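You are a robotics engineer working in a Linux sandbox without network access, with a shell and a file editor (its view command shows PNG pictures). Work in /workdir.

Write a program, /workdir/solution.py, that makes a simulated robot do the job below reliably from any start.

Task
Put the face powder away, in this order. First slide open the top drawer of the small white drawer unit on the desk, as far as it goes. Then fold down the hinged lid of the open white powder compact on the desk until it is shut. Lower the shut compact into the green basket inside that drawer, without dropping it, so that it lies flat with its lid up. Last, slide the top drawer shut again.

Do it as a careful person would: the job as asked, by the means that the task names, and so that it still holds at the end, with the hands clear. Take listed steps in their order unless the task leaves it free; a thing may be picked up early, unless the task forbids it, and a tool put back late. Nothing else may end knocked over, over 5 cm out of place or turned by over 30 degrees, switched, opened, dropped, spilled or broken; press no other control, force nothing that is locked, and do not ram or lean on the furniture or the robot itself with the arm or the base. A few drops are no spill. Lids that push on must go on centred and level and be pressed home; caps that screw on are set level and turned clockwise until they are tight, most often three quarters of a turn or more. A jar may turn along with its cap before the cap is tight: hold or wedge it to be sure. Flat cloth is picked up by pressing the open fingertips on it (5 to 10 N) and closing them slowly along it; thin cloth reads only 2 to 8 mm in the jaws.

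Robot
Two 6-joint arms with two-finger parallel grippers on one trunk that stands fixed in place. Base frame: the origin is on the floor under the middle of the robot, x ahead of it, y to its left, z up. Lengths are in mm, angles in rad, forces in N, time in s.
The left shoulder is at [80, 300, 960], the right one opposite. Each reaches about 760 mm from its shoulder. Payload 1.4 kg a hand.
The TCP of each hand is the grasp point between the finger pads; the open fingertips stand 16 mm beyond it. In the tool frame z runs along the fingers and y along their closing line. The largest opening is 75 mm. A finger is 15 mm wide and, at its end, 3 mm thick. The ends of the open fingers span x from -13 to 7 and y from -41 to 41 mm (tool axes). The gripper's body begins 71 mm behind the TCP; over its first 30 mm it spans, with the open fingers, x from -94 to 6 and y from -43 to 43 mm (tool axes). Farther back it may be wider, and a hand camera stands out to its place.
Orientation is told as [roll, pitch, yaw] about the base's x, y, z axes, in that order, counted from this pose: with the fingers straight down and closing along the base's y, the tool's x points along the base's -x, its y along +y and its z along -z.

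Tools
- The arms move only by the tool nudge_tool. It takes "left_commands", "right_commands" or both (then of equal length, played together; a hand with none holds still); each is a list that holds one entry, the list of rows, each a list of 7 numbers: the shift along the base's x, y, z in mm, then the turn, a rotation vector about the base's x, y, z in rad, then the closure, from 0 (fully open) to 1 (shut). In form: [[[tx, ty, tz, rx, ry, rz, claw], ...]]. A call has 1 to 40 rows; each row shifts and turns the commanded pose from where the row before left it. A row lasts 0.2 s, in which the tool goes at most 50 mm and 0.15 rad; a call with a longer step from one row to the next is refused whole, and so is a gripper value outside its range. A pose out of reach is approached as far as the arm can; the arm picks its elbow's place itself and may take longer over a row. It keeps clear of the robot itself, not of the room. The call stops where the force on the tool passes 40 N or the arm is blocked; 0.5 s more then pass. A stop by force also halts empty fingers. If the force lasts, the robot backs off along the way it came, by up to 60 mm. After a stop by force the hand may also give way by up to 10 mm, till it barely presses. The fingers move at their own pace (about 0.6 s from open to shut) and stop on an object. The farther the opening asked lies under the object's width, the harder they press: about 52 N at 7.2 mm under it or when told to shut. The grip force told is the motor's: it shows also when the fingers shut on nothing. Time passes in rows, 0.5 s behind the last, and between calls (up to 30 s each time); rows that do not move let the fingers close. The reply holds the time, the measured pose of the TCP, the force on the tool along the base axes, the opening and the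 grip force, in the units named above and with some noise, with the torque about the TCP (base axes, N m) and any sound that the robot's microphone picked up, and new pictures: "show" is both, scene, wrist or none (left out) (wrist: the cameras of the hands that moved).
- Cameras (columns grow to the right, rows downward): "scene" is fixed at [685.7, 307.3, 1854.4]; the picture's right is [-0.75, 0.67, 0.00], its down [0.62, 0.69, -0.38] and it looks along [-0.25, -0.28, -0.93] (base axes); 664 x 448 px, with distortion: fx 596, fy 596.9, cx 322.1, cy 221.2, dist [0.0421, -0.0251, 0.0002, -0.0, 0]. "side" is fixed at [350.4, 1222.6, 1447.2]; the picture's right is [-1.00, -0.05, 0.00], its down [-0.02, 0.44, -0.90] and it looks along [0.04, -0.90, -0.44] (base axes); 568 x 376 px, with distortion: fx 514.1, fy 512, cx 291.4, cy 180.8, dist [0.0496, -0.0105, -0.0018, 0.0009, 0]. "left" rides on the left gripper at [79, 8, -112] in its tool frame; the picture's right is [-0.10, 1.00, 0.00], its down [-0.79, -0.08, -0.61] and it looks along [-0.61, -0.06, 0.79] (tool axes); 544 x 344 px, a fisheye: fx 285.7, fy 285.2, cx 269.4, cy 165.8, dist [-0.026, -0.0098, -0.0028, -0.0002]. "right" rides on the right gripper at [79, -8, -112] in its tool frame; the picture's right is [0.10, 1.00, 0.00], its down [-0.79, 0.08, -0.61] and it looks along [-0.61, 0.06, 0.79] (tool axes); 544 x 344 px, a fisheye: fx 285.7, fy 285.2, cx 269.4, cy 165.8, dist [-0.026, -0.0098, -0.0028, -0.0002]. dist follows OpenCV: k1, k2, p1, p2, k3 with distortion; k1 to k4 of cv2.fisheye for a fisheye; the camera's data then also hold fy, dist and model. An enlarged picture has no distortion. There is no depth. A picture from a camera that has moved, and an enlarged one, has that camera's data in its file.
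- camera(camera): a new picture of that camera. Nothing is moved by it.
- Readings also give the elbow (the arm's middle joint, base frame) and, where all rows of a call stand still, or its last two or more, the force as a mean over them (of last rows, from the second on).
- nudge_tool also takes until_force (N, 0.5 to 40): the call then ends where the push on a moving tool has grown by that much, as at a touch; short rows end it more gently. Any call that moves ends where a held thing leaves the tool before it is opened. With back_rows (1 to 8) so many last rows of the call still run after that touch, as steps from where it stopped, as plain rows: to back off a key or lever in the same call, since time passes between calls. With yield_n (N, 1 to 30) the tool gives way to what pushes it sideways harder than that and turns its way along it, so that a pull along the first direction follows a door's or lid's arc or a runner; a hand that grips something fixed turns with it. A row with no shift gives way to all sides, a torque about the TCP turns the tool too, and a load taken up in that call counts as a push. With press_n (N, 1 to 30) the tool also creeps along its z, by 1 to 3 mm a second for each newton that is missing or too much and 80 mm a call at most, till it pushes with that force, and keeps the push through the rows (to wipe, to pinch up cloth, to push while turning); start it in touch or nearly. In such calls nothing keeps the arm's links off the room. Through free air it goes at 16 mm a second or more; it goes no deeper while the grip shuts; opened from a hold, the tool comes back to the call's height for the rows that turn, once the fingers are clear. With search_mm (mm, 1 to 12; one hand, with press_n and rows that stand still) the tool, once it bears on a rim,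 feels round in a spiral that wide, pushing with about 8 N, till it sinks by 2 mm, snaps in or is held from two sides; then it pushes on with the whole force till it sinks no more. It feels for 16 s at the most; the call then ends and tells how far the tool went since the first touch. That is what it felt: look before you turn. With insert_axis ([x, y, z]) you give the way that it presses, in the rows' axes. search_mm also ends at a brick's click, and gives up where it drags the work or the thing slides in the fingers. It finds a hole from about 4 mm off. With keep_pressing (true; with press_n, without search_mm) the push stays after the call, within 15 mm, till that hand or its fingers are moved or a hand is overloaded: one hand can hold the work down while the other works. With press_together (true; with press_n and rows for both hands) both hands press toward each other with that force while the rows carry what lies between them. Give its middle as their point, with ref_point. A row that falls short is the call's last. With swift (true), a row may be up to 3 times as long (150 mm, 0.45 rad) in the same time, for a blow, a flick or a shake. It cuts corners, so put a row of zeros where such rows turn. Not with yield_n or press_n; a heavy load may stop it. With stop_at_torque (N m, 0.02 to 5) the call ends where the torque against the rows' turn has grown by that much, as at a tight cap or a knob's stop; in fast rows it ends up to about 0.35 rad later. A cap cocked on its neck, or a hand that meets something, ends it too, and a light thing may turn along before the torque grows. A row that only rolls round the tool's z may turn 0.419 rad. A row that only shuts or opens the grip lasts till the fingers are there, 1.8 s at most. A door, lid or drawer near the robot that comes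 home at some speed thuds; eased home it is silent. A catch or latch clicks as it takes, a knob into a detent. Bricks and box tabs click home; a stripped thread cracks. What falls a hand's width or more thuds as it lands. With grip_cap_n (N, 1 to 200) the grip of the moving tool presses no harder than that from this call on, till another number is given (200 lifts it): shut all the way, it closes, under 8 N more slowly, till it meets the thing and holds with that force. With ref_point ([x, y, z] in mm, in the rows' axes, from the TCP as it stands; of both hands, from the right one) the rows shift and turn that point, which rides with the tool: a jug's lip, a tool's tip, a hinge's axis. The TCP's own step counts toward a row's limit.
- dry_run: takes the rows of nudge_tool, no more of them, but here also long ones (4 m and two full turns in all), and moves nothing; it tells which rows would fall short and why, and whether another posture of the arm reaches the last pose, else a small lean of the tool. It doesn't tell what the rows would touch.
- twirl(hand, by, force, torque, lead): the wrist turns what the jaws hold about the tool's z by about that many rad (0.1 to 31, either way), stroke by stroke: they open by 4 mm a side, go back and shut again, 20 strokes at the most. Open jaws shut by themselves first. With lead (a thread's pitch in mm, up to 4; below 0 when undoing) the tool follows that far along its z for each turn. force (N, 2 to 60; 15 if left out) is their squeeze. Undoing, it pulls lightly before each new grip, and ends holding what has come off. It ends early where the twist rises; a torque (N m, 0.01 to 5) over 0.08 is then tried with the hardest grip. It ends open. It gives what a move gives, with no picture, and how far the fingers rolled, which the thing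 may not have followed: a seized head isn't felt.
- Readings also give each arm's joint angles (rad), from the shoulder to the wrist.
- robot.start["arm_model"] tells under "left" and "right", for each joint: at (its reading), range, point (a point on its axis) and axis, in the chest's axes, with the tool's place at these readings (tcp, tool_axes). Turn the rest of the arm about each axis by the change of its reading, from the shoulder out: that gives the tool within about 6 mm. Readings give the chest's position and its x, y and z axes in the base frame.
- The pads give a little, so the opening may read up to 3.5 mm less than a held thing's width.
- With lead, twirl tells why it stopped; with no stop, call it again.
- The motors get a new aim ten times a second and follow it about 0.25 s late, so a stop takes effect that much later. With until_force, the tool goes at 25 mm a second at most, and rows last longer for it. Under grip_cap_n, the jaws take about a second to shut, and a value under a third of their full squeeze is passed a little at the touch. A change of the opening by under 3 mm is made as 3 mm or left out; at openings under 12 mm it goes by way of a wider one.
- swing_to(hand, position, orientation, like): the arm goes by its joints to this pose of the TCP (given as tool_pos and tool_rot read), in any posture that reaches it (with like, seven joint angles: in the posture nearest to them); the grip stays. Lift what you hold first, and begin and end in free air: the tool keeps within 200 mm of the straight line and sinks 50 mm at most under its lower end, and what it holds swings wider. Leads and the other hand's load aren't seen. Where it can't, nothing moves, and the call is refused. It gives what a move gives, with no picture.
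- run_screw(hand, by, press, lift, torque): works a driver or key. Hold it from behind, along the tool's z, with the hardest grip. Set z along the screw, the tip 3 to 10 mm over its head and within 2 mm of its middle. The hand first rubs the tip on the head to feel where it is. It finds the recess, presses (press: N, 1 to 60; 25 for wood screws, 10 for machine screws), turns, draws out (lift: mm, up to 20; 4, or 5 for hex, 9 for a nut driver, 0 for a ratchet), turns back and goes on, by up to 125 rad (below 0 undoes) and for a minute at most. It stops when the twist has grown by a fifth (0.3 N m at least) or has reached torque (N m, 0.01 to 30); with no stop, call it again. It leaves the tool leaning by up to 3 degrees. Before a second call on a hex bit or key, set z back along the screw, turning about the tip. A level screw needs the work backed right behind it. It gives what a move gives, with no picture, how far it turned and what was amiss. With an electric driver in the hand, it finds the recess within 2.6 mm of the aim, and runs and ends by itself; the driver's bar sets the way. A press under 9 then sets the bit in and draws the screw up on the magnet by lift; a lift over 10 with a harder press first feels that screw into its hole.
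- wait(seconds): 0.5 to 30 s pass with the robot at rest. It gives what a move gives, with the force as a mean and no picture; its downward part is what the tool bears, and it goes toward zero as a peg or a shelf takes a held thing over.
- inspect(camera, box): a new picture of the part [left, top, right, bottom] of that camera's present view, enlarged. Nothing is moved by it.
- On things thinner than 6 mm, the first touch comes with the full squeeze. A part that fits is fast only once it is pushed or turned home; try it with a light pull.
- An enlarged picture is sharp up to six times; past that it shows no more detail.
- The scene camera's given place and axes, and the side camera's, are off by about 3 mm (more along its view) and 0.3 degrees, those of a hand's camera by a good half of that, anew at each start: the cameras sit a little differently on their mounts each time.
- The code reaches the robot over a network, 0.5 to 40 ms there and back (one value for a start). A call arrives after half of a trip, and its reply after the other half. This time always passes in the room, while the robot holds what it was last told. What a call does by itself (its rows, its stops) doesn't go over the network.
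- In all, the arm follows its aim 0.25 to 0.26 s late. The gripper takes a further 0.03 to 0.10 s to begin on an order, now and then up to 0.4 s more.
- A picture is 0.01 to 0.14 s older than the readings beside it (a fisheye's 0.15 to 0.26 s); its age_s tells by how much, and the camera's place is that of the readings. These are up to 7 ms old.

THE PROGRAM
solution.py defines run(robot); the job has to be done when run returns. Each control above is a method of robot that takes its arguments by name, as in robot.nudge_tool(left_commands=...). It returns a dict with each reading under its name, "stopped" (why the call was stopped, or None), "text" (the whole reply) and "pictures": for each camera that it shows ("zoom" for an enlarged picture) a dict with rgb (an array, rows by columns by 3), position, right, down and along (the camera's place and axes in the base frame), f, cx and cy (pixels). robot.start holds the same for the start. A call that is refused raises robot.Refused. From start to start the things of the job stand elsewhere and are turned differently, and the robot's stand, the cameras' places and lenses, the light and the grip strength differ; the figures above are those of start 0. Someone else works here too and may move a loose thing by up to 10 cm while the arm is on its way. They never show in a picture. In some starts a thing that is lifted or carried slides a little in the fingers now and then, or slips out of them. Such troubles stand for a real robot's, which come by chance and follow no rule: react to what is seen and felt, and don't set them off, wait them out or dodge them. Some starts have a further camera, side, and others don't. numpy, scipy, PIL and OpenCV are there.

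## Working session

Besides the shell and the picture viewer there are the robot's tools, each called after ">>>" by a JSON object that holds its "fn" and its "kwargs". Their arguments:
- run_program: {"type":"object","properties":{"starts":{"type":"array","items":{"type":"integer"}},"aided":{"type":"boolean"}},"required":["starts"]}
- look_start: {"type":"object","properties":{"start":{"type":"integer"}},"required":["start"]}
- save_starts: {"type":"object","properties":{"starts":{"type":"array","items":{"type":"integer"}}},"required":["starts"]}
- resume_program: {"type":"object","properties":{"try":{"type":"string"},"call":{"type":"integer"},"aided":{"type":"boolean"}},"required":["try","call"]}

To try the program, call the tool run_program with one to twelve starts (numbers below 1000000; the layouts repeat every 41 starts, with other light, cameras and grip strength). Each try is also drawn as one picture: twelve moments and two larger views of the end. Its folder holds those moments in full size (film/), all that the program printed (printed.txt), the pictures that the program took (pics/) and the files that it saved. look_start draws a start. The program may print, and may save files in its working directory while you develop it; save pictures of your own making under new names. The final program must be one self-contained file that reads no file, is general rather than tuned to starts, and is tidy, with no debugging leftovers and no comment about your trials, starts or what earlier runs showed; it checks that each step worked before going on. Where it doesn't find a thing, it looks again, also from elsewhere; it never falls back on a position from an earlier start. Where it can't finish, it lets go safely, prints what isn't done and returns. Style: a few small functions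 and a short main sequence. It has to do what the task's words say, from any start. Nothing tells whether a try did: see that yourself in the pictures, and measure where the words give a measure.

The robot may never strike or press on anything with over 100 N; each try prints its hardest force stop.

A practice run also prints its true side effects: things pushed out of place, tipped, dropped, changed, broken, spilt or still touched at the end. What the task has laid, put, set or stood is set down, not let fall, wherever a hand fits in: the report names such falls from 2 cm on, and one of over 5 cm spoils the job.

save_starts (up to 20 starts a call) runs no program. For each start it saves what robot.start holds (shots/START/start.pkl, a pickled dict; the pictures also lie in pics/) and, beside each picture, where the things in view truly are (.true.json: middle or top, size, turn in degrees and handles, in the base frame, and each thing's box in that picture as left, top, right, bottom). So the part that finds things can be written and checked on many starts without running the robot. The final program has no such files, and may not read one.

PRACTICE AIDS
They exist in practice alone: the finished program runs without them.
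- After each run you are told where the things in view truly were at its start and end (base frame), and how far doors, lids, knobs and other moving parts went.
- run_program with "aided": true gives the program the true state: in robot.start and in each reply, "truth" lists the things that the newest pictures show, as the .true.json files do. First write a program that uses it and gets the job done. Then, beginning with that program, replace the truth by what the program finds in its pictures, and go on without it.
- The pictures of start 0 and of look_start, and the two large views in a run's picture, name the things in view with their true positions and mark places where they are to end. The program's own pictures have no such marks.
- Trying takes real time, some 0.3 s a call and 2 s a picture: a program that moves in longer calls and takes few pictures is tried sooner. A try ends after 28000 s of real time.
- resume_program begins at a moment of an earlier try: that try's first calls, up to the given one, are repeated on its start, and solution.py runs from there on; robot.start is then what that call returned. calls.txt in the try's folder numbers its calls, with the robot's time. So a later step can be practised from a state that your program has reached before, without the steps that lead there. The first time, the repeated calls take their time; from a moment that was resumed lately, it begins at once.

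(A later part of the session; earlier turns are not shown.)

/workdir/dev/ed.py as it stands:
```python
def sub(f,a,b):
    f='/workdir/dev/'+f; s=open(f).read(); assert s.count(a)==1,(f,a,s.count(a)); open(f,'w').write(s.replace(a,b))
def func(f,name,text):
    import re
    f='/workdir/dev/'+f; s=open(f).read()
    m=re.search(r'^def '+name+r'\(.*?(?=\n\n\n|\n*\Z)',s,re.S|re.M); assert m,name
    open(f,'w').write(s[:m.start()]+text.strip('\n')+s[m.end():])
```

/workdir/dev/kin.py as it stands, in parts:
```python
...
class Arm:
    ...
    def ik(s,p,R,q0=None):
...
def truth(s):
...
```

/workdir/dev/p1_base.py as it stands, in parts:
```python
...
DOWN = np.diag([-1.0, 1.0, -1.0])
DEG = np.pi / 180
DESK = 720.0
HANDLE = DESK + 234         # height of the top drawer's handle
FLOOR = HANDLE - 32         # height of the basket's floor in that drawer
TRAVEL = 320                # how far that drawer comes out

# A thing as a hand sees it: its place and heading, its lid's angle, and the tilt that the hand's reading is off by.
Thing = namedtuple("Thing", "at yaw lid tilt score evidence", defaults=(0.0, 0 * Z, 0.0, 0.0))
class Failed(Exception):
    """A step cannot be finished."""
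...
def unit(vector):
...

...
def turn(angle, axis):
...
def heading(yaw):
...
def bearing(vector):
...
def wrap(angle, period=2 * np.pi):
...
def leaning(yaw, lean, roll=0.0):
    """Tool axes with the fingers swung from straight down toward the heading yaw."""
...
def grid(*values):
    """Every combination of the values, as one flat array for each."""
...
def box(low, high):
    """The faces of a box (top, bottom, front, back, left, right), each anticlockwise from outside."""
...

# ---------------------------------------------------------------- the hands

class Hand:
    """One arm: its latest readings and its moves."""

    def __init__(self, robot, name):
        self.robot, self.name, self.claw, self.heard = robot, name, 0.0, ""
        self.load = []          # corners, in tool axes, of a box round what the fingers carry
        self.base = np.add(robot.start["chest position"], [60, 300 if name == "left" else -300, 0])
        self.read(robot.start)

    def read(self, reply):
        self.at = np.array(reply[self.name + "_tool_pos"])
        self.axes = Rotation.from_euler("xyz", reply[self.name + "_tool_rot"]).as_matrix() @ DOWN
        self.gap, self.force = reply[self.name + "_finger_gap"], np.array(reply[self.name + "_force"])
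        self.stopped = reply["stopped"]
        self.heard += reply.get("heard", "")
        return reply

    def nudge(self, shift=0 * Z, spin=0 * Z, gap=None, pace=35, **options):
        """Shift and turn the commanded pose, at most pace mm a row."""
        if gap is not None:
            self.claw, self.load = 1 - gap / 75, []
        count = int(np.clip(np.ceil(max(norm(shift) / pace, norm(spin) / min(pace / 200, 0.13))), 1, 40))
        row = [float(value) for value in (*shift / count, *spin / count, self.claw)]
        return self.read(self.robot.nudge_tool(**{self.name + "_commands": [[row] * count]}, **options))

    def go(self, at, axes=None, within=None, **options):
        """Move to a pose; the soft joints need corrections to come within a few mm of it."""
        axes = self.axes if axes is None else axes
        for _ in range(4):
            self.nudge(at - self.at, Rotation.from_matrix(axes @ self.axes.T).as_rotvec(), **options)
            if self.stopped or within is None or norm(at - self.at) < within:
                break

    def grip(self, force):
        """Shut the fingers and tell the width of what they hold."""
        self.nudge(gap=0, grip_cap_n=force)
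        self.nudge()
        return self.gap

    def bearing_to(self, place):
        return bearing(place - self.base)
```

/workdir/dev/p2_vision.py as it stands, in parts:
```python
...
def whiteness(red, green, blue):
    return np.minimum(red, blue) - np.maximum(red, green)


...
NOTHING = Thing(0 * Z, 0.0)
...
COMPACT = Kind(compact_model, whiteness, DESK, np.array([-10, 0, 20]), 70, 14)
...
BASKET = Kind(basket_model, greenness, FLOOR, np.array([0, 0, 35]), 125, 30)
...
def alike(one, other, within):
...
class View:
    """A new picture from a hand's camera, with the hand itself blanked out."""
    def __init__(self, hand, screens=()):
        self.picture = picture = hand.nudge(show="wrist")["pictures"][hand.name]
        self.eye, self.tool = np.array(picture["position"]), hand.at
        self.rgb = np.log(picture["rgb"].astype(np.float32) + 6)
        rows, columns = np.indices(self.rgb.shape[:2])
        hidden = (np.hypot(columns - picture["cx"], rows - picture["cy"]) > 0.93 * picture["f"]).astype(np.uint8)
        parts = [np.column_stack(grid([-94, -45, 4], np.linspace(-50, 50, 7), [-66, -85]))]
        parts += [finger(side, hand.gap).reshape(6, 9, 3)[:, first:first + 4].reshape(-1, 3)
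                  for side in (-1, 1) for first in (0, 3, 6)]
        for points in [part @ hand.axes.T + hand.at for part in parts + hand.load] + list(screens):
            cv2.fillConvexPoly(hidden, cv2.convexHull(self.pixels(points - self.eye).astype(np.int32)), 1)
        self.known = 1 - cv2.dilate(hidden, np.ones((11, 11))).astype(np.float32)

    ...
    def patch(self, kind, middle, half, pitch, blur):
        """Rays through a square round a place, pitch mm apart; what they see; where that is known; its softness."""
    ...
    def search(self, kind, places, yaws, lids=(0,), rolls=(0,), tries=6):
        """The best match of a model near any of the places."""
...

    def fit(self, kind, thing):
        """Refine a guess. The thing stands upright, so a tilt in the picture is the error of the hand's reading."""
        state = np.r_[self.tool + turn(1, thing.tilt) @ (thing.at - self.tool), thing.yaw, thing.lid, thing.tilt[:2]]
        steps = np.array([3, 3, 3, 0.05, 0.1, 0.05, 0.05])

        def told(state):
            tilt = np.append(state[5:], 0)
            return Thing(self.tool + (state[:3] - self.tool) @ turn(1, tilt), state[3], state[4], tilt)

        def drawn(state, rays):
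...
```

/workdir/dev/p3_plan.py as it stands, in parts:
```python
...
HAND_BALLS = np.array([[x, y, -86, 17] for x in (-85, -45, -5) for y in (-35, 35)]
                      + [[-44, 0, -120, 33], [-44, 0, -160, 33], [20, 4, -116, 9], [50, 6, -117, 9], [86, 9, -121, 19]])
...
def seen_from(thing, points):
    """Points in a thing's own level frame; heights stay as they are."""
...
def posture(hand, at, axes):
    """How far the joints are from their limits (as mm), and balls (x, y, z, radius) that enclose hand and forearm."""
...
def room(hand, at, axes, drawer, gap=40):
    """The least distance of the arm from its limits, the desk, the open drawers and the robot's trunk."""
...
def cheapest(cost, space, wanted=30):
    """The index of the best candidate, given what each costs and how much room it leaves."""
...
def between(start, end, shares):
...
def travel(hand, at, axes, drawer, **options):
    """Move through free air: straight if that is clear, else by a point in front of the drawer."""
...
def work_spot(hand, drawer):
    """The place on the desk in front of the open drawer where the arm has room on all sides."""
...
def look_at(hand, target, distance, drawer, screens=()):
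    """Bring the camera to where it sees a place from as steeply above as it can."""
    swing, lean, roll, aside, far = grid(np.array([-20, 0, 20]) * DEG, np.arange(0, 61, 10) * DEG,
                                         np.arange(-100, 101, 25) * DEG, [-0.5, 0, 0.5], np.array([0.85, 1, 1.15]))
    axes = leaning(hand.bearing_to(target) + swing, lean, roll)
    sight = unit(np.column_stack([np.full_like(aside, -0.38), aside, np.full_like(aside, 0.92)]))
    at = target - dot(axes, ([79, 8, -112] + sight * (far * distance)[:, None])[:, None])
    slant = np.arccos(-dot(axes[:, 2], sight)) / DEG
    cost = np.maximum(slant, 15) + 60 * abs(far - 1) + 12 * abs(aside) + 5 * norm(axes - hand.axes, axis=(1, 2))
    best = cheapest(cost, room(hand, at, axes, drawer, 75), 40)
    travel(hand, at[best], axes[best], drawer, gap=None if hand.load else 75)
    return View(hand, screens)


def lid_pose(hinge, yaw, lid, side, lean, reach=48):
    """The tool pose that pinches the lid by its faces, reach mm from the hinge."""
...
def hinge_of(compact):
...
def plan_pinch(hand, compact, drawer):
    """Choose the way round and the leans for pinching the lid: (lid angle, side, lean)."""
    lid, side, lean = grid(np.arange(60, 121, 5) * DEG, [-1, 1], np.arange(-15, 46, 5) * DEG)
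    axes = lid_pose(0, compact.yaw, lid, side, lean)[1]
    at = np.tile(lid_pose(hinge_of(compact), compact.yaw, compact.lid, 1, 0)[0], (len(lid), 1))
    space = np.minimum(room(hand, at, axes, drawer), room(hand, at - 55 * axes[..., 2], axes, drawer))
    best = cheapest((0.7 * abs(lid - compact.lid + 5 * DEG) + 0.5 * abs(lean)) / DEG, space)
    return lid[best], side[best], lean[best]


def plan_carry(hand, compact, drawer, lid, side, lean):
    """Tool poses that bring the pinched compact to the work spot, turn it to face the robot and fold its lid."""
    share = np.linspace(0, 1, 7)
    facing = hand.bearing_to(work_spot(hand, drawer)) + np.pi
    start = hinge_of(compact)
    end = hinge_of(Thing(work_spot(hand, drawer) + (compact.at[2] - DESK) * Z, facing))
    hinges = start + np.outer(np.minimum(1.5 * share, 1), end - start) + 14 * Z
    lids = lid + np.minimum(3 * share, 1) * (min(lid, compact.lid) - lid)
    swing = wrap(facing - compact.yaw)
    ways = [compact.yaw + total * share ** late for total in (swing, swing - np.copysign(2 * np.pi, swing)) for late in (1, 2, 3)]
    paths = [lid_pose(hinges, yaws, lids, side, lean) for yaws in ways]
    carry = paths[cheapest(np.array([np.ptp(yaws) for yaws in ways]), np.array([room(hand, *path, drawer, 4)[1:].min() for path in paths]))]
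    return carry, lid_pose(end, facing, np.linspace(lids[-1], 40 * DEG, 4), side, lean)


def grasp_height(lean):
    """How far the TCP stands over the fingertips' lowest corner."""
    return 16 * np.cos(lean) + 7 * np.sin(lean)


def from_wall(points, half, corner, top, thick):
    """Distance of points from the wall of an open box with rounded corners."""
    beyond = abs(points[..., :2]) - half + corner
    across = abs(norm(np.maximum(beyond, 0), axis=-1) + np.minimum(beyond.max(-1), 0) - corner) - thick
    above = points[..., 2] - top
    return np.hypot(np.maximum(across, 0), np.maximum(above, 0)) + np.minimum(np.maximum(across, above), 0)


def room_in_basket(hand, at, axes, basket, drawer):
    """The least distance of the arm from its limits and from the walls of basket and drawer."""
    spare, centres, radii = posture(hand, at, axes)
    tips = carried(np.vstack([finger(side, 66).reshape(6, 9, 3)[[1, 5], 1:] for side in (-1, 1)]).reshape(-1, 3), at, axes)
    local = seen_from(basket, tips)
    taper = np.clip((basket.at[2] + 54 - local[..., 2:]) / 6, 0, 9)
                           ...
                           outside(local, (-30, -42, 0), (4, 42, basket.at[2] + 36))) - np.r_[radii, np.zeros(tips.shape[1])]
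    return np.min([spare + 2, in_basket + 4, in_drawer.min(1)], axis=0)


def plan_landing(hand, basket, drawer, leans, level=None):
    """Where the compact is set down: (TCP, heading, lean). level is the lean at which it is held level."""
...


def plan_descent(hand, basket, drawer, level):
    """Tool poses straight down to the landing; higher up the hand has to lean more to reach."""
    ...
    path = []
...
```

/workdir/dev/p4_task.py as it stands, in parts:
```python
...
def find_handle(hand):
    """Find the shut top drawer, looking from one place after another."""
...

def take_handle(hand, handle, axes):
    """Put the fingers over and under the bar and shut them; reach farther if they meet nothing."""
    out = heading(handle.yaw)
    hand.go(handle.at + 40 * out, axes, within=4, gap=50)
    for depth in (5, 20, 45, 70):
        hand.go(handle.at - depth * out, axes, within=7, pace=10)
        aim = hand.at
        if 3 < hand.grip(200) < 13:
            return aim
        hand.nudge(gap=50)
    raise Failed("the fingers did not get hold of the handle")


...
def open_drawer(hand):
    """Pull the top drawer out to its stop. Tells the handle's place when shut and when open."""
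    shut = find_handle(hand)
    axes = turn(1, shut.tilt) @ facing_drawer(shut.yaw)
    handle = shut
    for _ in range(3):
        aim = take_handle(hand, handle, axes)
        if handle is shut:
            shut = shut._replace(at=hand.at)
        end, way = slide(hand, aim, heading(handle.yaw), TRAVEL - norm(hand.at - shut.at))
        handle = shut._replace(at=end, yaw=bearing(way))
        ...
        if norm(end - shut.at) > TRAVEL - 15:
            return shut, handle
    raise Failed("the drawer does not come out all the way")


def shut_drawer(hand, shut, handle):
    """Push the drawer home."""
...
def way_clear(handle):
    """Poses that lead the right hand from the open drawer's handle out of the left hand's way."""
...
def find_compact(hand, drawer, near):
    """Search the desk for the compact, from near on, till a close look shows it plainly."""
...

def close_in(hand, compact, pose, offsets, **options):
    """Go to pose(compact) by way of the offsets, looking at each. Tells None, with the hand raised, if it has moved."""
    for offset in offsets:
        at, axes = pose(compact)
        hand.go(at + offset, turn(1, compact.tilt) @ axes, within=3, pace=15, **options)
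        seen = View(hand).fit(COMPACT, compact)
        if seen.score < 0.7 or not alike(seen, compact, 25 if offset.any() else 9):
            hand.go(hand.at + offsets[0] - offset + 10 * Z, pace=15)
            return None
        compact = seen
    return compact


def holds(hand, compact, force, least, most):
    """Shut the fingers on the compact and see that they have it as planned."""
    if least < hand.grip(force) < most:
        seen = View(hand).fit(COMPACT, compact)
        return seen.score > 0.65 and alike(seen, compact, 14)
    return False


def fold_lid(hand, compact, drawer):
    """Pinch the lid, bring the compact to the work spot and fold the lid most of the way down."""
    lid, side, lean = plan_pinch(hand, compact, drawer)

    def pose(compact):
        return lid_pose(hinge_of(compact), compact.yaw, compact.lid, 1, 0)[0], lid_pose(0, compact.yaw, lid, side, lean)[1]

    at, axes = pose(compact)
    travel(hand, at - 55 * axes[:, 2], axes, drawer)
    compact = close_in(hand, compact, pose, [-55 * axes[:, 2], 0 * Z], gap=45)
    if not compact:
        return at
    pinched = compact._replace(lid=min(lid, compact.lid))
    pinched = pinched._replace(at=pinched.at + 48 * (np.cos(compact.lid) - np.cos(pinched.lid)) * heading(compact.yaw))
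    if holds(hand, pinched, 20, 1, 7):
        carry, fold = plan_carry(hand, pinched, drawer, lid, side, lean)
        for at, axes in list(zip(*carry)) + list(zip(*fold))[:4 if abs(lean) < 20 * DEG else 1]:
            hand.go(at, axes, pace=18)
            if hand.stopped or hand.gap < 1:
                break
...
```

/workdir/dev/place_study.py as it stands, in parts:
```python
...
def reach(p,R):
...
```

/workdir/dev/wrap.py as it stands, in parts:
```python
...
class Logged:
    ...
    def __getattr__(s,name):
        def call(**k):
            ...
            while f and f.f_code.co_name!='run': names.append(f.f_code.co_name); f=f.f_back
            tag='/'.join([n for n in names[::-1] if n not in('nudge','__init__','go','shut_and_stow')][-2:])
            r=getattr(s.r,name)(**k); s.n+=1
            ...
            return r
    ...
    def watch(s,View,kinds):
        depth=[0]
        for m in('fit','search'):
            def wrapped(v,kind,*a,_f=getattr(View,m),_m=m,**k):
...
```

```bash
cd /workdir/dev; python3 - <<'E'
from ed import *
s=open('p1_base.py').read()
s=s[:s.index('class Hand:')]+'''class Hand:
    """One arm: its latest readings and its moves."""

    def __init__(self, robot, name):
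        self.robot, self.name, self.claw, self.heard = robot, name, 0.0, ""
        self.base = np.add(robot.start["chest position"], [60, 300 if name == "left" else -300, 0])
        self.strain = 0 * Z     # how far the commands have run ahead of the hand since this was last cleared
        self.level = None       # while it carries the shut compact: the lean at which that is level
        self.read(robot.start)

    def read(self, reply):
        self.at = np.array(reply[self.name + "_tool_pos"])
        self.axes = Rotation.from_euler("xyz", reply[self.name + "_tool_rot"]).as_matrix() @ DOWN
        self.gap, self.force = reply[self.name + "_finger_gap"], np.array(reply[self.name + "_force"])
        self.stopped = reply["stopped"]
        self.heard += reply.get("heard", "")
        return reply

    def nudge(self, shift=0 * Z, spin=0 * Z, gap=None, pace=35, **options):
        """Shift and turn the commanded pose, at most pace mm a row."""
        if gap is not None:
            self.claw, self.level = 1 - gap / 75, None
        count = int(np.clip(np.ceil(max(norm(shift) / pace, norm(spin) / min(pace / 200, 0.13))), 1, 40))
        row, aim = [float(value) for value in (*shift / count, *spin / count, self.claw)], self.at + self.strain + shift
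        reply = self.read(self.robot.nudge_tool(**{self.name + "_commands": [[row] * count]}, **options))
        self.strain = 0 * Z if self.stopped or "out of reach" in reply["text"] else aim - self.at
        return reply

    def go(self, at, axes=None, within=None, tries=4, **options):
        """Move to a pose; the soft joints need corrections to come within a few mm of it."""
        axes = self.axes if axes is None else axes
        for _ in range(tries):
            self.nudge(at - self.at, Rotation.from_matrix(axes @ self.axes.T).as_rotvec(), **options)
            if self.stopped or within is None or norm(at - self.at) < within:
                break

    def grip(self, force):
        """Shut the fingers and tell the width of what they hold."""
        self.strain = 0 * Z
        self.nudge(gap=0, grip_cap_n=force)
        self.nudge()
        return self.gap

    def carries(self):
        return self.level is not None and self.gap > 50

    def bearing_to(self, place):
        return bearing(place - self.base)
'''
s=s.replace('''TRAVEL = 320                # how far that drawer comes out
''','''TRAVEL = 320                # how far that drawer comes out
OVERHANG = 15               # how far the middle of the carried compact lies ahead of the TCP
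''')
s=s.replace('''

# ---------------------------------------------------------------- the hands
''','''

def grasp_height(lean):
    """How far the TCP stands over the fingertips' lowest corner."""
    return 16 * np.cos(lean) + 7 * np.sin(lean)


# ---------------------------------------------------------------- the hands
''')
open('p1_base.py','w').write(s)

sub('p2_vision.py','''        for points in [part @ hand.axes.T + hand.at for part in parts + hand.load] + list(screens):
''','''        if hand.carries():
            load = box((-34, -31, -3), (34, 31, 15)).reshape(-1, 3) + [OVERHANG, 0, -grasp_height(hand.level)]
            parts.append(load @ leaning(0, hand.level))
        for points in [part @ hand.axes.T + hand.at for part in parts] + list(screens):
''')
sub('p2_vision.py','return np.minimum(red, blue) - np.maximum(red, green)','return np.minimum(red, blue) - np.maximum(red, 2 * green - red)')
sub('p2_vision.py','''    def fit(self, kind, thing):
''','''    def follow(self, kind, thing):
        """Find a thing again near where it was."""
        found = self.fit(kind, thing)
        if found.score < 0.92:
            spread = np.array([-12, 0, 12]) * DEG
            lids = thing.lid + spread if thing.lid else [0]
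            found = max(found, self.search(kind, [thing.at], thing.yaw + spread, lids, tries=2), key=lambda thing: thing.evidence)
        return found

    def fit(self, kind, thing):
''')

s=open('p3_plan.py').read()
a=s.index('def grasp_height'); b=s.index('def from_wall'); s=s[:a]+s[b:]; open('p3_plan.py','w').write(s)
sub('p3_plan.py','gap=None if hand.load else 75','gap=None if hand.carries() else 75')
sub('p3_plan.py','np.arange(60, 121, 5) * DEG, [-1, 1]','np.arange(40, 121, 5) * DEG, [-1, 1]')
func('p3_plan.py','plan_carry','''
def plan_carry(hand, compact, drawer, side, lean):
    """Tool poses that bring the pinched compact to the work spot, turn it, and fold its lid as far as there is room."""
    share, spot = np.linspace(0, 1, 7), work_spot(hand, drawer) + (compact.at[2] - DESK) * Z
    lids, start = np.arange(compact.lid, FOLDED, -14 * DEG), hinge_of(compact)
    paths, costs, spaces = [], [], []
    for aslant, way_round, late in zip(*grid(np.array([20, 33, 45]) * DEG, [0, 1], [1, 2, 3])):
        swing = wrap(hand.bearing_to(spot) + np.pi + side * aslant - compact.yaw)
        swing -= way_round * np.copysign(2 * np.pi, swing)
        end = hinge_of(Thing(spot, compact.yaw + swing))
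        hinges = start + np.outer(np.minimum(1.5 * share, 1), end - start) + 14 * Z
        carry = lid_pose(hinges, compact.yaw + swing * share ** late, np.full(7, compact.lid), side, lean)
        fold = lid_pose(end, compact.yaw + swing, np.append(lids, FOLDED), side, lean)
        space = room(hand, *fold, drawer, 4)
        count = max(1, np.cumprod(space > 8).sum())
        paths.append(list(zip(*carry)) + list(zip(*fold))[:count])
        costs.append(abs(swing) + 20 * (count < len(space)))
        spaces.append(min(room(hand, *carry, drawer, 4)[1:].min(), space[:count].min() + 10))
    return paths[cheapest(np.array(costs), np.array(spaces))]
''')
sub('p1_base.py','OVERHANG = 15 ','FOLDED = 27 * DEG           # the lid is folded this far; pressing a steeper one squeezes the compact away\nOVERHANG = 15 ')
func('p3_plan.py','plan_landing','''
def plan_landing(hand, basket, drawer, yaws=None):
    """Where and how the compact is set down in the basket: (TCP, heading, lean)."""
    yaws = hand.bearing_to(basket.at) + np.arange(-40, 41, 5) * DEG if yaws is None else yaws
    level = hand.level or 32 * DEG
    yaw, lean, x, y = grid(yaws, level + np.arange(-12, 13, 3) * DEG, np.arange(-20, 21, 4), np.arange(-35, 36, 5))
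    middle = basket.at + np.column_stack([x, y, 0 * x]) @ turn(basket.yaw, Z).T
    spread = 32 * (abs(np.cos(yaw - basket.yaw)) + abs(np.sin(yaw - basket.yaw)))
    on_floor = np.minimum(52 - abs(x), 67 - abs(y)) - spread
    yaw, lean, middle, on_floor = (values[on_floor > 0] for values in (yaw, lean, middle, on_floor))
    at = middle - OVERHANG * heading(yaw) + np.outer(grasp_height(lean), Z)
    space = np.minimum(room_in_basket(hand, at, leaning(yaw, lean), basket, drawer), on_floor + 8)
    best = cheapest(abs(lean - level) / DEG * (0.5 if hand.level else 0.1), space, 22)
    return at[best], yaw[best], lean[best]
''')
func('p3_plan.py','plan_descent','''
def plan_descent(hand, at, yaw, lean):
    """Tool poses from a view of the basket down to the landing; higher up the hand has to lean more to reach."""
    path = []
    for rise, back in ((88, 45), (66, 0), (40, 0), (18, 0)):
        point, leans = at + rise * Z - back * heading(yaw), lean + np.arange(0, 31, 2) * DEG
        spare = posture(hand, np.tile(point, (len(leans), 1)), leaning(yaw, leans))[0]
        path.append((point, leaning(yaw, leans[np.argmax(np.minimum(spare, 4 + rise / 10))])))
    return path + [(at, leaning(yaw, lean))]
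''')
sub('p3_plan.py','return np.min([spare + 2, in_basket + 4, in_drawer.min(1)], axis=0)','return np.min([1.5 * spare + 4, in_basket + 8, in_drawer.min(1)], axis=0)')

func('p4_task.py','take_handle','''
def take_handle(hand, handle, axes):
    """Put the fingers over and under the bar and shut them; reach farther if they meet nothing."""
    out = heading(handle.yaw)
    hand.go(handle.at + 40 * out, axes, within=4, gap=50)
    for depth in (5, 20, 45, 70):
        hand.go(handle.at - depth * out, axes, within=7, pace=10)
        if 3 < hand.grip(200) < 13:
            return
        hand.nudge(gap=50)
    raise Failed("the fingers did not get hold of the handle")
''')
func('p4_task.py','slide','''
def slide(hand, way, length):
    """Slide the held drawer till it stands at its stop, and let go. Tells where the handle is, and the way it went."""
    start, stuck = hand.at, 0.0
    while stuck < (3 if norm(hand.force) > 22 else 30) and hand.gap > 3 and not hand.stopped:
        before, went, lag = hand.at, norm(hand.at - start), hand.strain @ way
        if went > 60:
            way = unit((hand.at - start) * [1, 1, 0])
        step = np.clip(length - 15 - went - lag, 7, 60)
        hand.nudge(way * (lag + step) - hand.strain, pace=step / 7)
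        moved = (hand.at - before) @ way
        stuck = stuck + step - moved if moved < step / 2 and went > 60 else 0.0
    hand.nudge(way * min(hand.strain @ way, 8) - hand.strain, pace=10)
    end = hand.at
    hand.nudge(gap=50)
    return end, way
''')
sub('p4_task.py','''        aim = take_handle(hand, handle, axes)
        if handle is shut:''','''        take_handle(hand, handle, axes)
        if handle is shut:''')
sub('p4_task.py','slide(hand, aim, heading(handle.yaw), TRAVEL','slide(hand, heading(handle.yaw), TRAVEL')
sub('p4_task.py','''        aim = take_handle(hand, handle, axes)
        end = slide(hand, aim, -heading''','''        take_handle(hand, handle, axes)
        end = slide(hand, -heading''')
s=open('p4_task.py').read()
s=s[:s.index('def close_in')]+'''def close_in(hand, compact, pose, offsets, **options):
    """Go to pose(compact) by way of the offsets, looking at each. Tells None, with the hand raised, if it has moved."""
    for offset in offsets:
        at, axes = pose(compact)
        hand.go(at + offset, turn(1, compact.tilt) @ axes, within=3, pace=15 if offset.any() else 7, **options)
        seen = View(hand).follow(COMPACT, compact)
        if seen.score < 0.7 or not alike(seen, compact, 30 if offset.any() else 10):
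            hand.go(hand.at + offsets[0] - offset + 10 * Z, pace=15)
            return None
        compact = seen
    return compact


def holds(hand, compact, force, least, most):
    """Shut the fingers on the compact. Tells how it shows in them, or None if they don't have it as planned."""
    if least < hand.grip(force) < most:
        seen = View(hand).follow(COMPACT, compact)
        return seen if seen.score > 0.65 and alike(seen, compact, 16) else None


def fold_lid(hand, compact, drawer):
    """Pinch the lid, bring the compact to the work spot and fold the lid most of the way down."""
    lid, side, lean = plan_pinch(hand, compact, drawer)

    def pose(compact):
        return lid_pose(hinge_of(compact), compact.yaw, compact.lid, 1, 0)[0], lid_pose(0, compact.yaw, lid, side, lean)[1]

    at, axes = pose(compact)
    travel(hand, at - 55 * axes[:, 2], axes, drawer)
    compact = close_in(hand, compact, pose, [-55 * axes[:, 2], 0 * Z], gap=45)
    if not compact:
        return
    shift = 48 * (np.cos(compact.lid) - np.cos(lid)) * heading(compact.yaw)
    pinched = compact._replace(at=compact.at + shift, lid=lid)
    if holds(hand, pinched, 20, 1, 7):
        for at, axes in plan_carry(hand, pinched, drawer, side, lean):
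            hand.go(at, axes, pace=18)
            if hand.stopped or hand.gap < 1:
                break
        else:
            hand.go(at, axes, pace=18)
    hand.nudge(gap=12)
    hand.go(hand.at - 45 * hand.axes[:, 2] + 5 * Z, pace=15)
    hand.go(hand.at + 40 * Z)


def press_lid(hand, compact, drawer):
    """Press the lid home with the shut fingertips. Tells whether its catch holds."""
    yaw, lean = grid(hand.bearing_to(compact.at) + np.arange(-60, 61, 15) * DEG, np.array([12, 20, 30]) * DEG)

    def spot(compact, reach):
        return hinge_of(compact) + turn(compact.yaw, Z) @ [reach, 0, 21]

    space = room(hand, np.tile(spot(compact, 48), (len(yaw), 1)), leaning(yaw, lean), drawer)
    best = cheapest((lean + 0.2 * abs(wrap(yaw - compact.yaw - np.pi))) / DEG, space)
    axes = leaning(yaw[best], lean[best])
    travel(hand, spot(compact, 40) + 65 * Z, axes, drawer)
    compact = close_in(hand, compact, lambda seen: (spot(seen, 40), axes), [65 * Z], gap=75)
    if not compact:
        return False
    hand.go(spot(compact, 48 - 14 * np.sin(compact.lid)) + (12 + 55 * np.sin(compact.lid)) * Z, within=3, gap=0, grip_cap_n=40)
    hand.heard, hand.strain = "", 0 * Z
    hand.go(spot(compact, 48), pace=5)
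    while "click" not in hand.heard and hand.force[2] < 31 and hand.strain[2] > -90 and not hand.stopped:
        hand.nudge(-6 * Z, pace=3)
    hand.nudge(60 * Z - hand.strain, pace=20)
    hand.nudge(gap=75)
    shut = compact._replace(lid=0.0)
    seen = View(hand).follow(COMPACT, shut)
    return "click" in hand.heard or seen.score > 0.8 and alike(seen, shut, 12)


def shut_compact(hand, drawer, near, latched=False):
    """Find the compact and work on its lid till that is latched. Tells where the compact then lies."""
    for _ in range(12):
        compact = find_compact(hand, drawer, near)
        near = compact.at
        if compact.lid > FOLDED + 11 * DEG:
            fold_lid(hand, compact, drawer)
            near, latched = (hand.at + 60 * hand.axes[:, 2]) * [1, 1, 0] + DESK * Z, False
        elif compact.lid > 12 * DEG or not latched:
            latched = press_lid(hand, compact, drawer)
        else:
            return compact
    raise Failed("the lid does not shut")


def pick_up(hand, compact, drawer, lean):
    """Take the shut compact by two of its sides, with the hand leaning as it will in the basket."""
    quarter = np.arange(4) * 90 * DEG

    def pose(compact, quarter):
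        yaw = compact.yaw + quarter
        return compact.at - OVERHANG * heading(yaw) + grasp_height(lean) * Z, leaning(yaw, lean)

    quarter = quarter[cheapest(abs(wrap(compact.yaw + quarter - hand.bearing_to(compact.at))) / DEG / 5,
                               room(hand, *pose(compact, quarter), drawer, 75), 20)]
    at, axes = pose(compact, quarter)
    travel(hand, at + 65 * Z, axes, drawer, gap=75)
    compact = close_in(hand, compact, lambda seen: pose(seen, quarter), [65 * Z, 22 * Z, 0 * Z])
    if compact:
        hand.nudge((pose(compact, quarter)[0][2] - hand.at[2] - 4) * Z, pace=4)
        if holds(hand, compact, 30, 54, 63):
            hand.level = lean
        else:
            hand.nudge(gap=75)
        hand.go(hand.at + 55 * Z, pace=12)


# ---------------------------------------------------------------- the basket (left hand)

def front_wall(drawer):
    """Pieces of the open drawer's front, a little oversize, to blank out in pictures."""
    return [box((-36, y, HANDLE - 40), (-20, y + 50, HANDLE + 36)).reshape(-1, 3) @ turn(drawer.yaw, Z).T
            + drawer.at * [1, 1, 0] for y in range(-150, 150, 50)]


def find_basket(hand, drawer):
    """Look down into the open drawer till the green basket shows plainly."""
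    x, y = grid([-220, -155, -90], [-60, 0, 60])
    places = np.column_stack([x, y, FLOOR + 0 * x]) @ turn(drawer.yaw, Z).T + drawer.at * [1, 1, 0]
    aim = places[4] + 35 * heading(drawer.yaw) + 30 * Z
    for attempt in range(4):
        found = look_at(hand, aim, 270 + 25 * attempt, drawer).search(BASKET, places, np.arange(0, 180, 15) * DEG)
        if found.score > 0.8:
            return found
        aim = (found.at if found.score > 0.5 else places[2 * attempt]) + 30 * Z
    raise Failed("the green basket was not found")


def hover(hand, basket, drawer):
    """Carry the compact to just before the basket. Tells where the basket shows from there, and the landing."""
    before = NOTHING
    for _ in range(4):
        at, yaw, lean = plan_landing(hand, basket, drawer)
        travel(hand, *plan_descent(hand, at, yaw, lean)[0], drawer, pace=25)
        seen = View(hand, front_wall(drawer)).follow(BASKET, basket)
        if seen.score > 0.8 and alike(seen, basket, 28):
            return seen, plan_landing(hand, seen, drawer, yaw + np.array([-5, 0, 5]) * DEG)
        if norm(basket.at - before.at) < 20 or not hand.carries():
            return basket, (at, yaw, lean)
        before, basket = basket, find_basket(hand, drawer)
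    raise Failed("the green basket does not stay where it is")


def lower(hand, path):
    """Follow the path down, let go at its end and come back. Tells where the camera was if the hand is held up."""
    hand.strain, held_up = 0 * Z, None
    for stage, (at, axes) in enumerate(path[1:], 1):
        hand.go(at, axes, within=4, tries=2, pace=8)
        if hand.stopped or hand.at[2] > at[2] + 14 or not hand.carries():
            held_up = hand.at + hand.axes @ HAND_BALLS[-1, :3]
            break
    else:
        hand.nudge(-7 * Z, pace=3)
        hand.nudge(gap=68)
    hand.nudge(8 * Z - hand.strain, pace=12)
    for pose in path[stage - 1::-1]:
        hand.go(*pose, pace=12)
    return held_up


def lay_down(hand, basket, drawer):
    """Lay the carried compact on the basket's floor. Tells where the basket is."""
    for _ in range(5):
        basket, landing = hover(hand, basket, drawer)
        camera = lower(hand, plan_descent(hand, *landing))
        if not hand.carries():
            return basket
        off_wall = seen_from(drawer, camera)[0] + 28
        if abs(off_wall) < 40:
            drawer = drawer._replace(at=drawer.at + 0.7 * off_wall * heading(drawer.yaw))
    raise Failed("the hand does not get down into the basket")


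def lies_in_basket(hand, basket, drawer):
    """Look whether the compact lies shut and flat, lid up, with the green basket all round it."""
    x, y = grid([-35, 35], [-35, 35])
    for distance in (240, 280):
        view = look_at(hand, basket.at + 30 * Z, distance, drawer)
        compact = view.search(COMPACT._replace(level=FLOOR), basket.at + np.column_stack([x, y, 0 * x]), np.arange(0, 360, 20) * DEG)
        if compact.score > 0.75 and compact.lid < 10 * DEG:
            _, green, known, _ = view.patch(BASKET, view.tool + turn(1, compact.tilt) @ (compact.at - view.tool), 12, 4, 1)
            ring = known & (abs(np.hypot(*np.indices(known.shape) - 12) - 11.5) < 1)
            if np.sum(green[ring] > 0.1) > 0.6 * ring.sum():
                return True
    return False


def stow(hand, compact, basket, drawer):
    """Put the shut compact in the basket; if it gets away, find it on the desk and begin again."""
    for _ in range(6):
        pick_up(hand, compact, drawer, plan_landing(hand, basket, drawer)[2])
        lifted = hand.level is not None
        if hand.carries():
            basket = lay_down(hand, basket, drawer)
            if lies_in_basket(hand, basket, drawer):
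                return
        compact = shut_compact(hand, drawer, compact.at, latched=not lifted)
    raise Failed("the compact does not stay in the fingers")


# ---------------------------------------------------------------- the job

def let_go(hand, drawer):
    """Put back on the desk what the hand carries, and open it."""
    if hand.carries():
        spot = work_spot(hand, drawer)
        at, axes = spot + grasp_height(hand.level) * Z, leaning(hand.bearing_to(spot), hand.level)
        travel(hand, at + 50 * Z, axes, drawer)
        hand.go(at - 5 * Z, within=8, tries=2, pace=6)
    if hand.claw == 1:
        hand.nudge(gap=75 if hand.gap > 20 else 25)
        hand.go(hand.at - 60 * hand.axes[:, 2], pace=15)


def run(robot):
    left, right = Hand(robot, "left"), Hand(robot, "right")
    aside = np.array([290, 480, HANDLE + 50]), leaning(20 * DEG, 10 * DEG)
    steps, drawer = ["open the drawer", "shut the compact", "lay it in the basket", "shut the drawer"], None
    try:
        left.go(*aside)
        shut, handle = open_drawer(right)
        drawer = handle._replace(at=handle.at - 8 * heading(handle.yaw))
        steps.pop(0)
        basket = find_basket(left, drawer)
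        compact = shut_compact(left, drawer, work_spot(left, drawer) - 30 * (X + Y))
        steps.pop(0)
        stow(left, compact, basket, drawer)
        steps.pop(0)
        travel(left, *aside, drawer)
        shut_drawer(right, shut, handle)
    except (Failed, robot.Refused) as error:
        print(f"Not done: {', '.join(steps)} ({error})")
        for hand in (left, right):
            let_go(hand, drawer)
'''
open('p4_task.py','w').write(s)
sub('p4_task.py','''    shut = find_handle(hand)
''','''    hand.go(np.array([400, -250, HANDLE + 55]), leaning(5 * DEG, 40 * DEG, 20 * DEG))
    shut = find_handle(hand)
''')
sub('p4_task.py','''            return shut, handle
''','''            for pose in way_clear(handle):
                hand.go(*pose)
            return shut, handle
''')
E
sed -i 's/^    load=\[\]/    level=None/' vt.py
sed -i "s/'shut_and_stow')/'shut_compact','stow')/; s/for m in('fit','search')/for m in('fit','search','follow')/" wrap.py
cat > /tmp/p.py <<'E'
import sys,time; sys.path.insert(0,'/workdir/dev')
from p3_plan import *
import p3_plan
from kin import load,truth,Arm
np.set_printoptions(precision=0,suppress=True,linewidth=170)
class Sim(Hand):
    def __init__(s,S): s.base=np.array([60,300,960.]); s.at=np.array([300,450,1000.]); s.axes=leaning(0,0); s.gap=75; s.arm=Arm(S,'left'); s.q=None; s.n=0; s.bad=[]; s.name='left'; s.level=None
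    def go(s,at,axes,**k):
        for p,R in zip(*between((s.at,s.axes),(at,axes),np.array([.5,1]))):
            s.q,e=s.arm.ik(p,R,s.q)
            if e>2: s.bad.append((s.tag,round(e)))
        s.at,s.axes=at,axes; s.n+=1
p3_plan.View=lambda *a:None
for s in range(30):
    T=truth(s); H=Sim(load(s)); out=heading(135*DEG)
    D=Thing(np.array(T['face drawer']['handles'][0])+320*out,135*DEG)
    c=T['setting powder compact']; C=Thing(np.array(c['centre'])-4*Z,(c['yaw']-90)*DEG,100*DEG)
    o=f'{s:2d}'
    try:
        for rep in range(3):
            H.tag='cl'; look_at(H,C.at,300,D)
            lid,side,lean=plan_pinch(H,C,D); at=lid_pose(hinge_of(C),C.yaw,C.lid,1,0)[0]; axes=lid_pose(0,C.yaw,lid,side,lean)[1]
            o+=f' pinch {lid/DEG:.0f} {side} {lean/DEG:.0f} r{room(H,at[None],axes[None],D)[0]:.0f}'
            H.tag='tp'; travel(H,at-55*axes[:,2],axes,D); H.go(at,axes)
            path=plan_carry(H,C._replace(lid=lid),D,side,lean); r=room(H,*map(np.array,zip(*path)),D,4); H.tag='carry'
            for p in path: H.go(*p)
            F=H.axes@(turn(side*90*DEG,X)@turn(-90*DEG,Y)@turn(-lean,Y)).T; yaw=bearing(F[:,1])-90*DEG; l=np.arctan2(F[2,0],F[:,0]@heading(yaw))
            o+=f' r{r[1:7].min():.0f},{r[7:].min():.0f} ->{l/DEG:.0f}'; C=Thing(work_spot(H,D),yaw,l)
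            H.tag='back'; H.go(H.at-45*H.axes[:,2]+5*Z,H.axes); H.go(H.at+40*Z,H.axes)
            if l<38*DEG: break
        if 'green basket' in T:
            g=T['green basket']; B=Thing((np.array(g['centre'])+320*out)*[1,1,0]+FLOOR*Z,g['yaw']*DEG)
            t0=time.time(); H.level=plan_landing(H,B,D)[2]; t0=time.time()-t0; at,yaw,lean=plan_landing(H,B,D); path=plan_descent(H,at,yaw,lean)
            y=C.yaw+np.arange(4)*90*DEG; o+=f' pick r{room(H,C.at-15*heading(y)+17*Z,leaning(y,lean),D,75).max():.0f}'
            cam=at+path[-1][1]@HAND_BALLS[-1,:3]
            o+=f' land {(yaw-H.bearing_to(at))/DEG:.0f} {lean/DEG:.0f} r{room_in_basket(H,*map(np.array,zip(*path)),B,D)} cam{seen_from(D,cam)} {t0:.1f}s'
            H.go(work_spot(H,D)+120*Z,leaning(0,lean)); H.tag='hov'; travel(H,*path[0],D); H.tag='desc'
            for p in path: H.go(*p)
    except Failed as e: o+=f' FAILED {H.tag}'
    print(o,H.bad[:3] or '')
E
python3 /tmp/p.py
```

```text
 0 pinch 95 -1 0 r83 r81,22 ->27 pick r76 land -15 23 r[29. 31. 28. 19. 19.] cam[  -1.    8. 1017.] 0.2s 
 1 pinch 95 -1 0 r45 r56,22 ->27 pick r48 land -19 35 r[24. 26. 20.  8.  7.] cam[ 11. -33. 989.] 0.1s 
 2 pinch 65 -1 -5 r13 r41,19 ->27 
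 3 pinch 95 -1 0 r114 r68,22 ->27 pick r62 land -5 29 r[30. 26. 21. 33. 22.] cam[  38.   30. 1004.] 0.2s 
 4 pinch 95 1 0 r56 r63,22 ->27 pick r48 land -21 35 r[26. 29. 23. 14. 11.] cam[  9. -75. 989.] 0.1s 
 5 pinch 95 -1 0 r35 r58,22 ->27 
 6 pinch 95 1 0 r44 r61,22 ->27 pick r33 land -21 41 r[28. 27. 19. 11. 10.] cam[ 29. -64. 974.] 0.1s 
 7 pinch 75 -1 40 r16 r51,47 ->47 pinch 40 -1 0 r56 r66,22 ->27 pick r33 land -26 41 r[34. 26. 20. 15.  9.] cam[ 24. -62. 974.] 0.1s 
 8 pinch 95 1 40 r29 r59,21 ->39 pinch 40 1 0 r51 r66,22 ->27 pick r55 land -30 32 r[27. 23. 20. 16.  9.] cam[  4. -49. 996.] 0.1s 
 9 pinch 95 -1 0 r67 r77,22 ->27 pick r76 land -1 23 r[29. 30. 25. 16. 13.] cam[  31.   58. 1017.] 0.2s 
10 pinch 95 -1 0 r38 r53,22 ->27 pick r40 land -15 38 r[33. 20. 22. 16. 10.] cam[ 40.  10. 981.] 0.1s 
11 pinch 105 1 45 r16 r60,43 ->49 pinch 45 1 0 r45 r45,22 ->27 pick r76 land -11 23 r[24. 31. 27. 18. 14.] cam[  43.   32. 1017.] 0.2s 
12 pinch 95 -1 0 r82 r87,22 ->27 pick r62 land -41 29 r[25. 28. 19. 15. 19.] cam[  11.  -95. 1004.] 0.1s 
13 pinch 95 -1 0 r105 r98,22 ->27 pick r62 land -15 29 r[34. 24. 19. 23. 18.] cam[  17.    9. 1004.] 0.1s 
14 pinch 95 1 0 r121 r85,22 ->27 pick r40 land -32 38 r[33. 30. 23. 17.  9.] cam[ 21. -79. 981.] 0.1s 
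15 pinch 95 1 0 r72 r81,22 ->27 pick r69 land -5 26 r[29. 29. 24. 15. 13.] cam[  29.   -5. 1011.] 0.2s 
16 pinch 95 1 0 r121 r85,22 ->27 pick r55 land 0 32 r[33. 20. 21. 10.  8.] cam[  8.  50. 996.] 0.1s 
17 pinch 95 1 0 r51 r89,22 ->27 pick r55 land -26 32 r[32. 26. 22. 14. 21.] cam[ 24. -68. 996.] 0.2s 
18 pinch 95 -1 5 r37 r56,22 ->27 pick r62 land -17 29 r[28. 30. 25. 16. 11.] cam[   9.  -19. 1004.] 0.1s 
19 pinch 95 -1 40 r33 r40,19 ->39 pinch 40 -1 0 r51 r66,22 ->27 pick r55 land -6 32 r[28. 28. 22. 25. 20.] cam[ 26.  55. 996.] 0.2s 
20 pinch 95 -1 0 r38 r35,22 ->27 pick r40 land -35 38 r[29. 28. 25. 18. 12.] cam[ 22. -87. 981.] 0.1s 
21 pinch 95 1 0 r44 r65,22 ->27 pick r76 land -6 23 r[33. 21. 17. 20. 18.] cam[  -2.   29. 1017.] 0.2s 
22 pinch 95 -1 0 r35 r51,22 ->27 pick r62 land -10 29 r[29. 46. 41. 30. 22.] cam[  38.   28. 1004.] 0.1s 
23 pinch 60 -1 0 r23 r63,22 ->27 pick r33 land -35 41 r[26. 25. 21. 14. 11.] cam[ 27. -69. 974.] 0.1s 
24 pinch 95 -1 0 r43 r60,22 ->27 pick r76 land -15 23 r[27. 29. 25. 17. 14.] cam[  -4.   12. 1017.] 0.2s 
25 pinch 75 -1 45 r22 r69,36 ->47 pinch 40 -1 0 r56 r66,22 ->27 pick r55 land -0 32 r[25. 25. 19. 21. 22.] cam[ 27.  30. 996.] 0.2s 
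26 pinch 95 -1 0 r44 r32,22 ->27 pick r48 land -9 35 r[31. 32. 25. 14. 13.] cam[ 45.  38. 989.] 0.2s 
27 pinch 95 1 0 r113 r60,22 ->27 pick r48 land -9 35 r[31. 32. 25. 14. 13.] cam[ 45.  38. 989.] 0.1s 
28 pinch 95 -1 0 r55 r74,22 ->27 pick r55 land 6 32 r[34. 33. 27. 28. 21.] cam[ 29.  61. 996.] 0.2s 
29 pinch 95 1 0 r101 r60,22 ->27 pick r33 land 4 41 r[33. 27. 19.  7.  9.] cam[ 30.  44. 974.] 0.1s 
```

```bash
cd /workdir && wc -l dev/p*.py && cat dev/p1_base.py
```

```text
  143 dev/p1_base.py
  197 dev/p2_vision.py
  187 dev/p3_plan.py
  353 dev/p4_task.py
   60 dev/place_study.py
  940 total
"""Put the powder compact away: open the top drawer, shut the compact, lay it in the green basket, shut the drawer.

Things are found by drawing a model of them and matching it with the hand cameras' pictures.
Lengths are in mm, angles in rad, and all places are in the robot's base frame.
"""
from collections import namedtuple

import cv2
import numpy as np
from numpy.linalg import norm
from scipy.optimize import least_squares
from scipy.spatial.transform import Rotation

X, Y, Z = np.eye(3)
DOWN = np.diag([-1.0, 1.0, -1.0])
DEG = np.pi / 180
DESK = 720.0
HANDLE = DESK + 234         # height of the top drawer's handle
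FLOOR = HANDLE - 32         # height of the basket's floor in that drawer
TRAVEL = 320                # how far that drawer comes out
FOLDED = 27 * DEG           # the lid is folded this far; pressing a steeper one squeezes the compact away
OVERHANG = 15               # how far the middle of the carried compact lies ahead of the TCP

# A thing as a hand sees it: its place and heading, its lid's angle, and the tilt that the hand's reading is off by.
Thing = namedtuple("Thing", "at yaw lid tilt score evidence", defaults=(0.0, 0 * Z, 0.0, 0.0))


class Failed(Exception):
    """A step cannot be finished."""


# ---------------------------------------------------------------- geometry

def unit(vector):
    return vector / (norm(vector, axis=-1, keepdims=True) + 1e-9)


def dot(a, b):
    return np.sum(a * b, axis=-1)


def turn(angle, axis):
    return Rotation.from_rotvec(np.multiply.outer(angle, axis)).as_matrix()


def heading(yaw):
    return turn(yaw, Z)[..., 0]


def bearing(vector):
    return np.arctan2(vector[..., 1], vector[..., 0])


def wrap(angle, period=2 * np.pi):
    return (angle + period / 2) % period - period / 2


def leaning(yaw, lean, roll=0.0):
    """Tool axes with the fingers swung from straight down toward the heading yaw."""
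    return turn(yaw, Z) @ turn(-lean, Y) @ DOWN @ turn(roll, Z)


def grid(*values):
    """Every combination of the values, as one flat array for each."""
    return [axis.ravel() for axis in np.meshgrid(*values, indexing="ij")]


def box(low, high):
    """The faces of a box (top, bottom, front, back, left, right), each anticlockwise from outside."""
    corners = np.column_stack(grid(*zip(low, high))).astype(float)
    return corners[[[1, 5, 7, 3], [0, 2, 6, 4], [4, 6, 7, 5], [0, 1, 3, 2], [2, 3, 7, 6], [0, 4, 5, 1]]]


def outside(points, low, high):
    """Signed distance of points from a box."""
    beyond = np.maximum(np.subtract(low, points), points - high)
    return norm(np.maximum(beyond, 0), axis=-1) + np.minimum(beyond.max(-1), 0)


def finger(side, gap):
    """Points on the edges of one finger, in tool axes."""
    z = np.linspace(-58, 16, 9)
    front = np.interp(z, [-58, -35, -15, 0, 16], [-94, -55, -33, -22, -13])
    thick = np.interp(z, [-58, -35, -15, 0, 16], [27, 18, 10, 6, 3])
    return np.vstack([np.column_stack([7 + (front - 7) * share, side * (gap / 2 + thick * layer), z])
                      for share in (0, 0.5, 1) for layer in (0, 1)])


def grasp_height(lean):
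    """How far the TCP stands over the fingertips' lowest corner."""
    return 16 * np.cos(lean) + 7 * np.sin(lean)


# ---------------------------------------------------------------- the hands

class Hand:
    """One arm: its latest readings and its moves."""

    def __init__(self, robot, name):
        self.robot, self.name, self.claw, self.heard = robot, name, 0.0, ""
        self.base = np.add(robot.start["chest position"], [60, 300 if name == "left" else -300, 0])
        self.strain = 0 * Z     # how far the commands have run ahead of the hand since this was last cleared
        self.level = None       # while it carries the shut compact: the lean at which that is level
        self.read(robot.start)

    def read(self, reply):
        self.at = np.array(reply[self.name + "_tool_pos"])
        self.axes = Rotation.from_euler("xyz", reply[self.name + "_tool_rot"]).as_matrix() @ DOWN
        self.gap, self.force = reply[self.name + "_finger_gap"], np.array(reply[self.name + "_force"])
        self.stopped = reply["stopped"]
        self.heard += reply.get("heard", "")
        return reply

    def nudge(self, shift=0 * Z, spin=0 * Z, gap=None, pace=35, **options):
        """Shift and turn the commanded pose, at most pace mm a row."""
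        if gap is not None:
            self.claw, self.level = 1 - gap / 75, None
        count = int(np.clip(np.ceil(max(norm(shift) / pace, norm(spin) / min(pace / 200, 0.13))), 1, 40))
        row, aim = [float(value) for value in (*shift / count, *spin / count, self.claw)], self.at + self.strain + shift
        reply = self.read(self.robot.nudge_tool(**{self.name + "_commands": [[row] * count]}, **options))
        self.strain = 0 * Z if self.stopped or "out of reach" in reply["text"] else aim - self.at
        return reply

    def go(self, at, axes=None, within=None, tries=4, **options):
        """Move to a pose; the soft joints need corrections to come within a few mm of it."""
        axes = self.axes if axes is None else axes
        for _ in range(tries):
            self.nudge(at - self.at, Rotation.from_matrix(axes @ self.axes.T).as_rotvec(), **options)
            if self.stopped or within is None or norm(at - self.at) < within:
                break

    def grip(self, force):
        """Shut the fingers and tell the width of what they hold."""
        self.strain = 0 * Z
        self.nudge(gap=0, grip_cap_n=force)
        self.nudge()
        return self.gap

    def carries(self):
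        return self.level is not None and self.gap > 50

    def bearing_to(self, place):
        return bearing(place - self.base)
```

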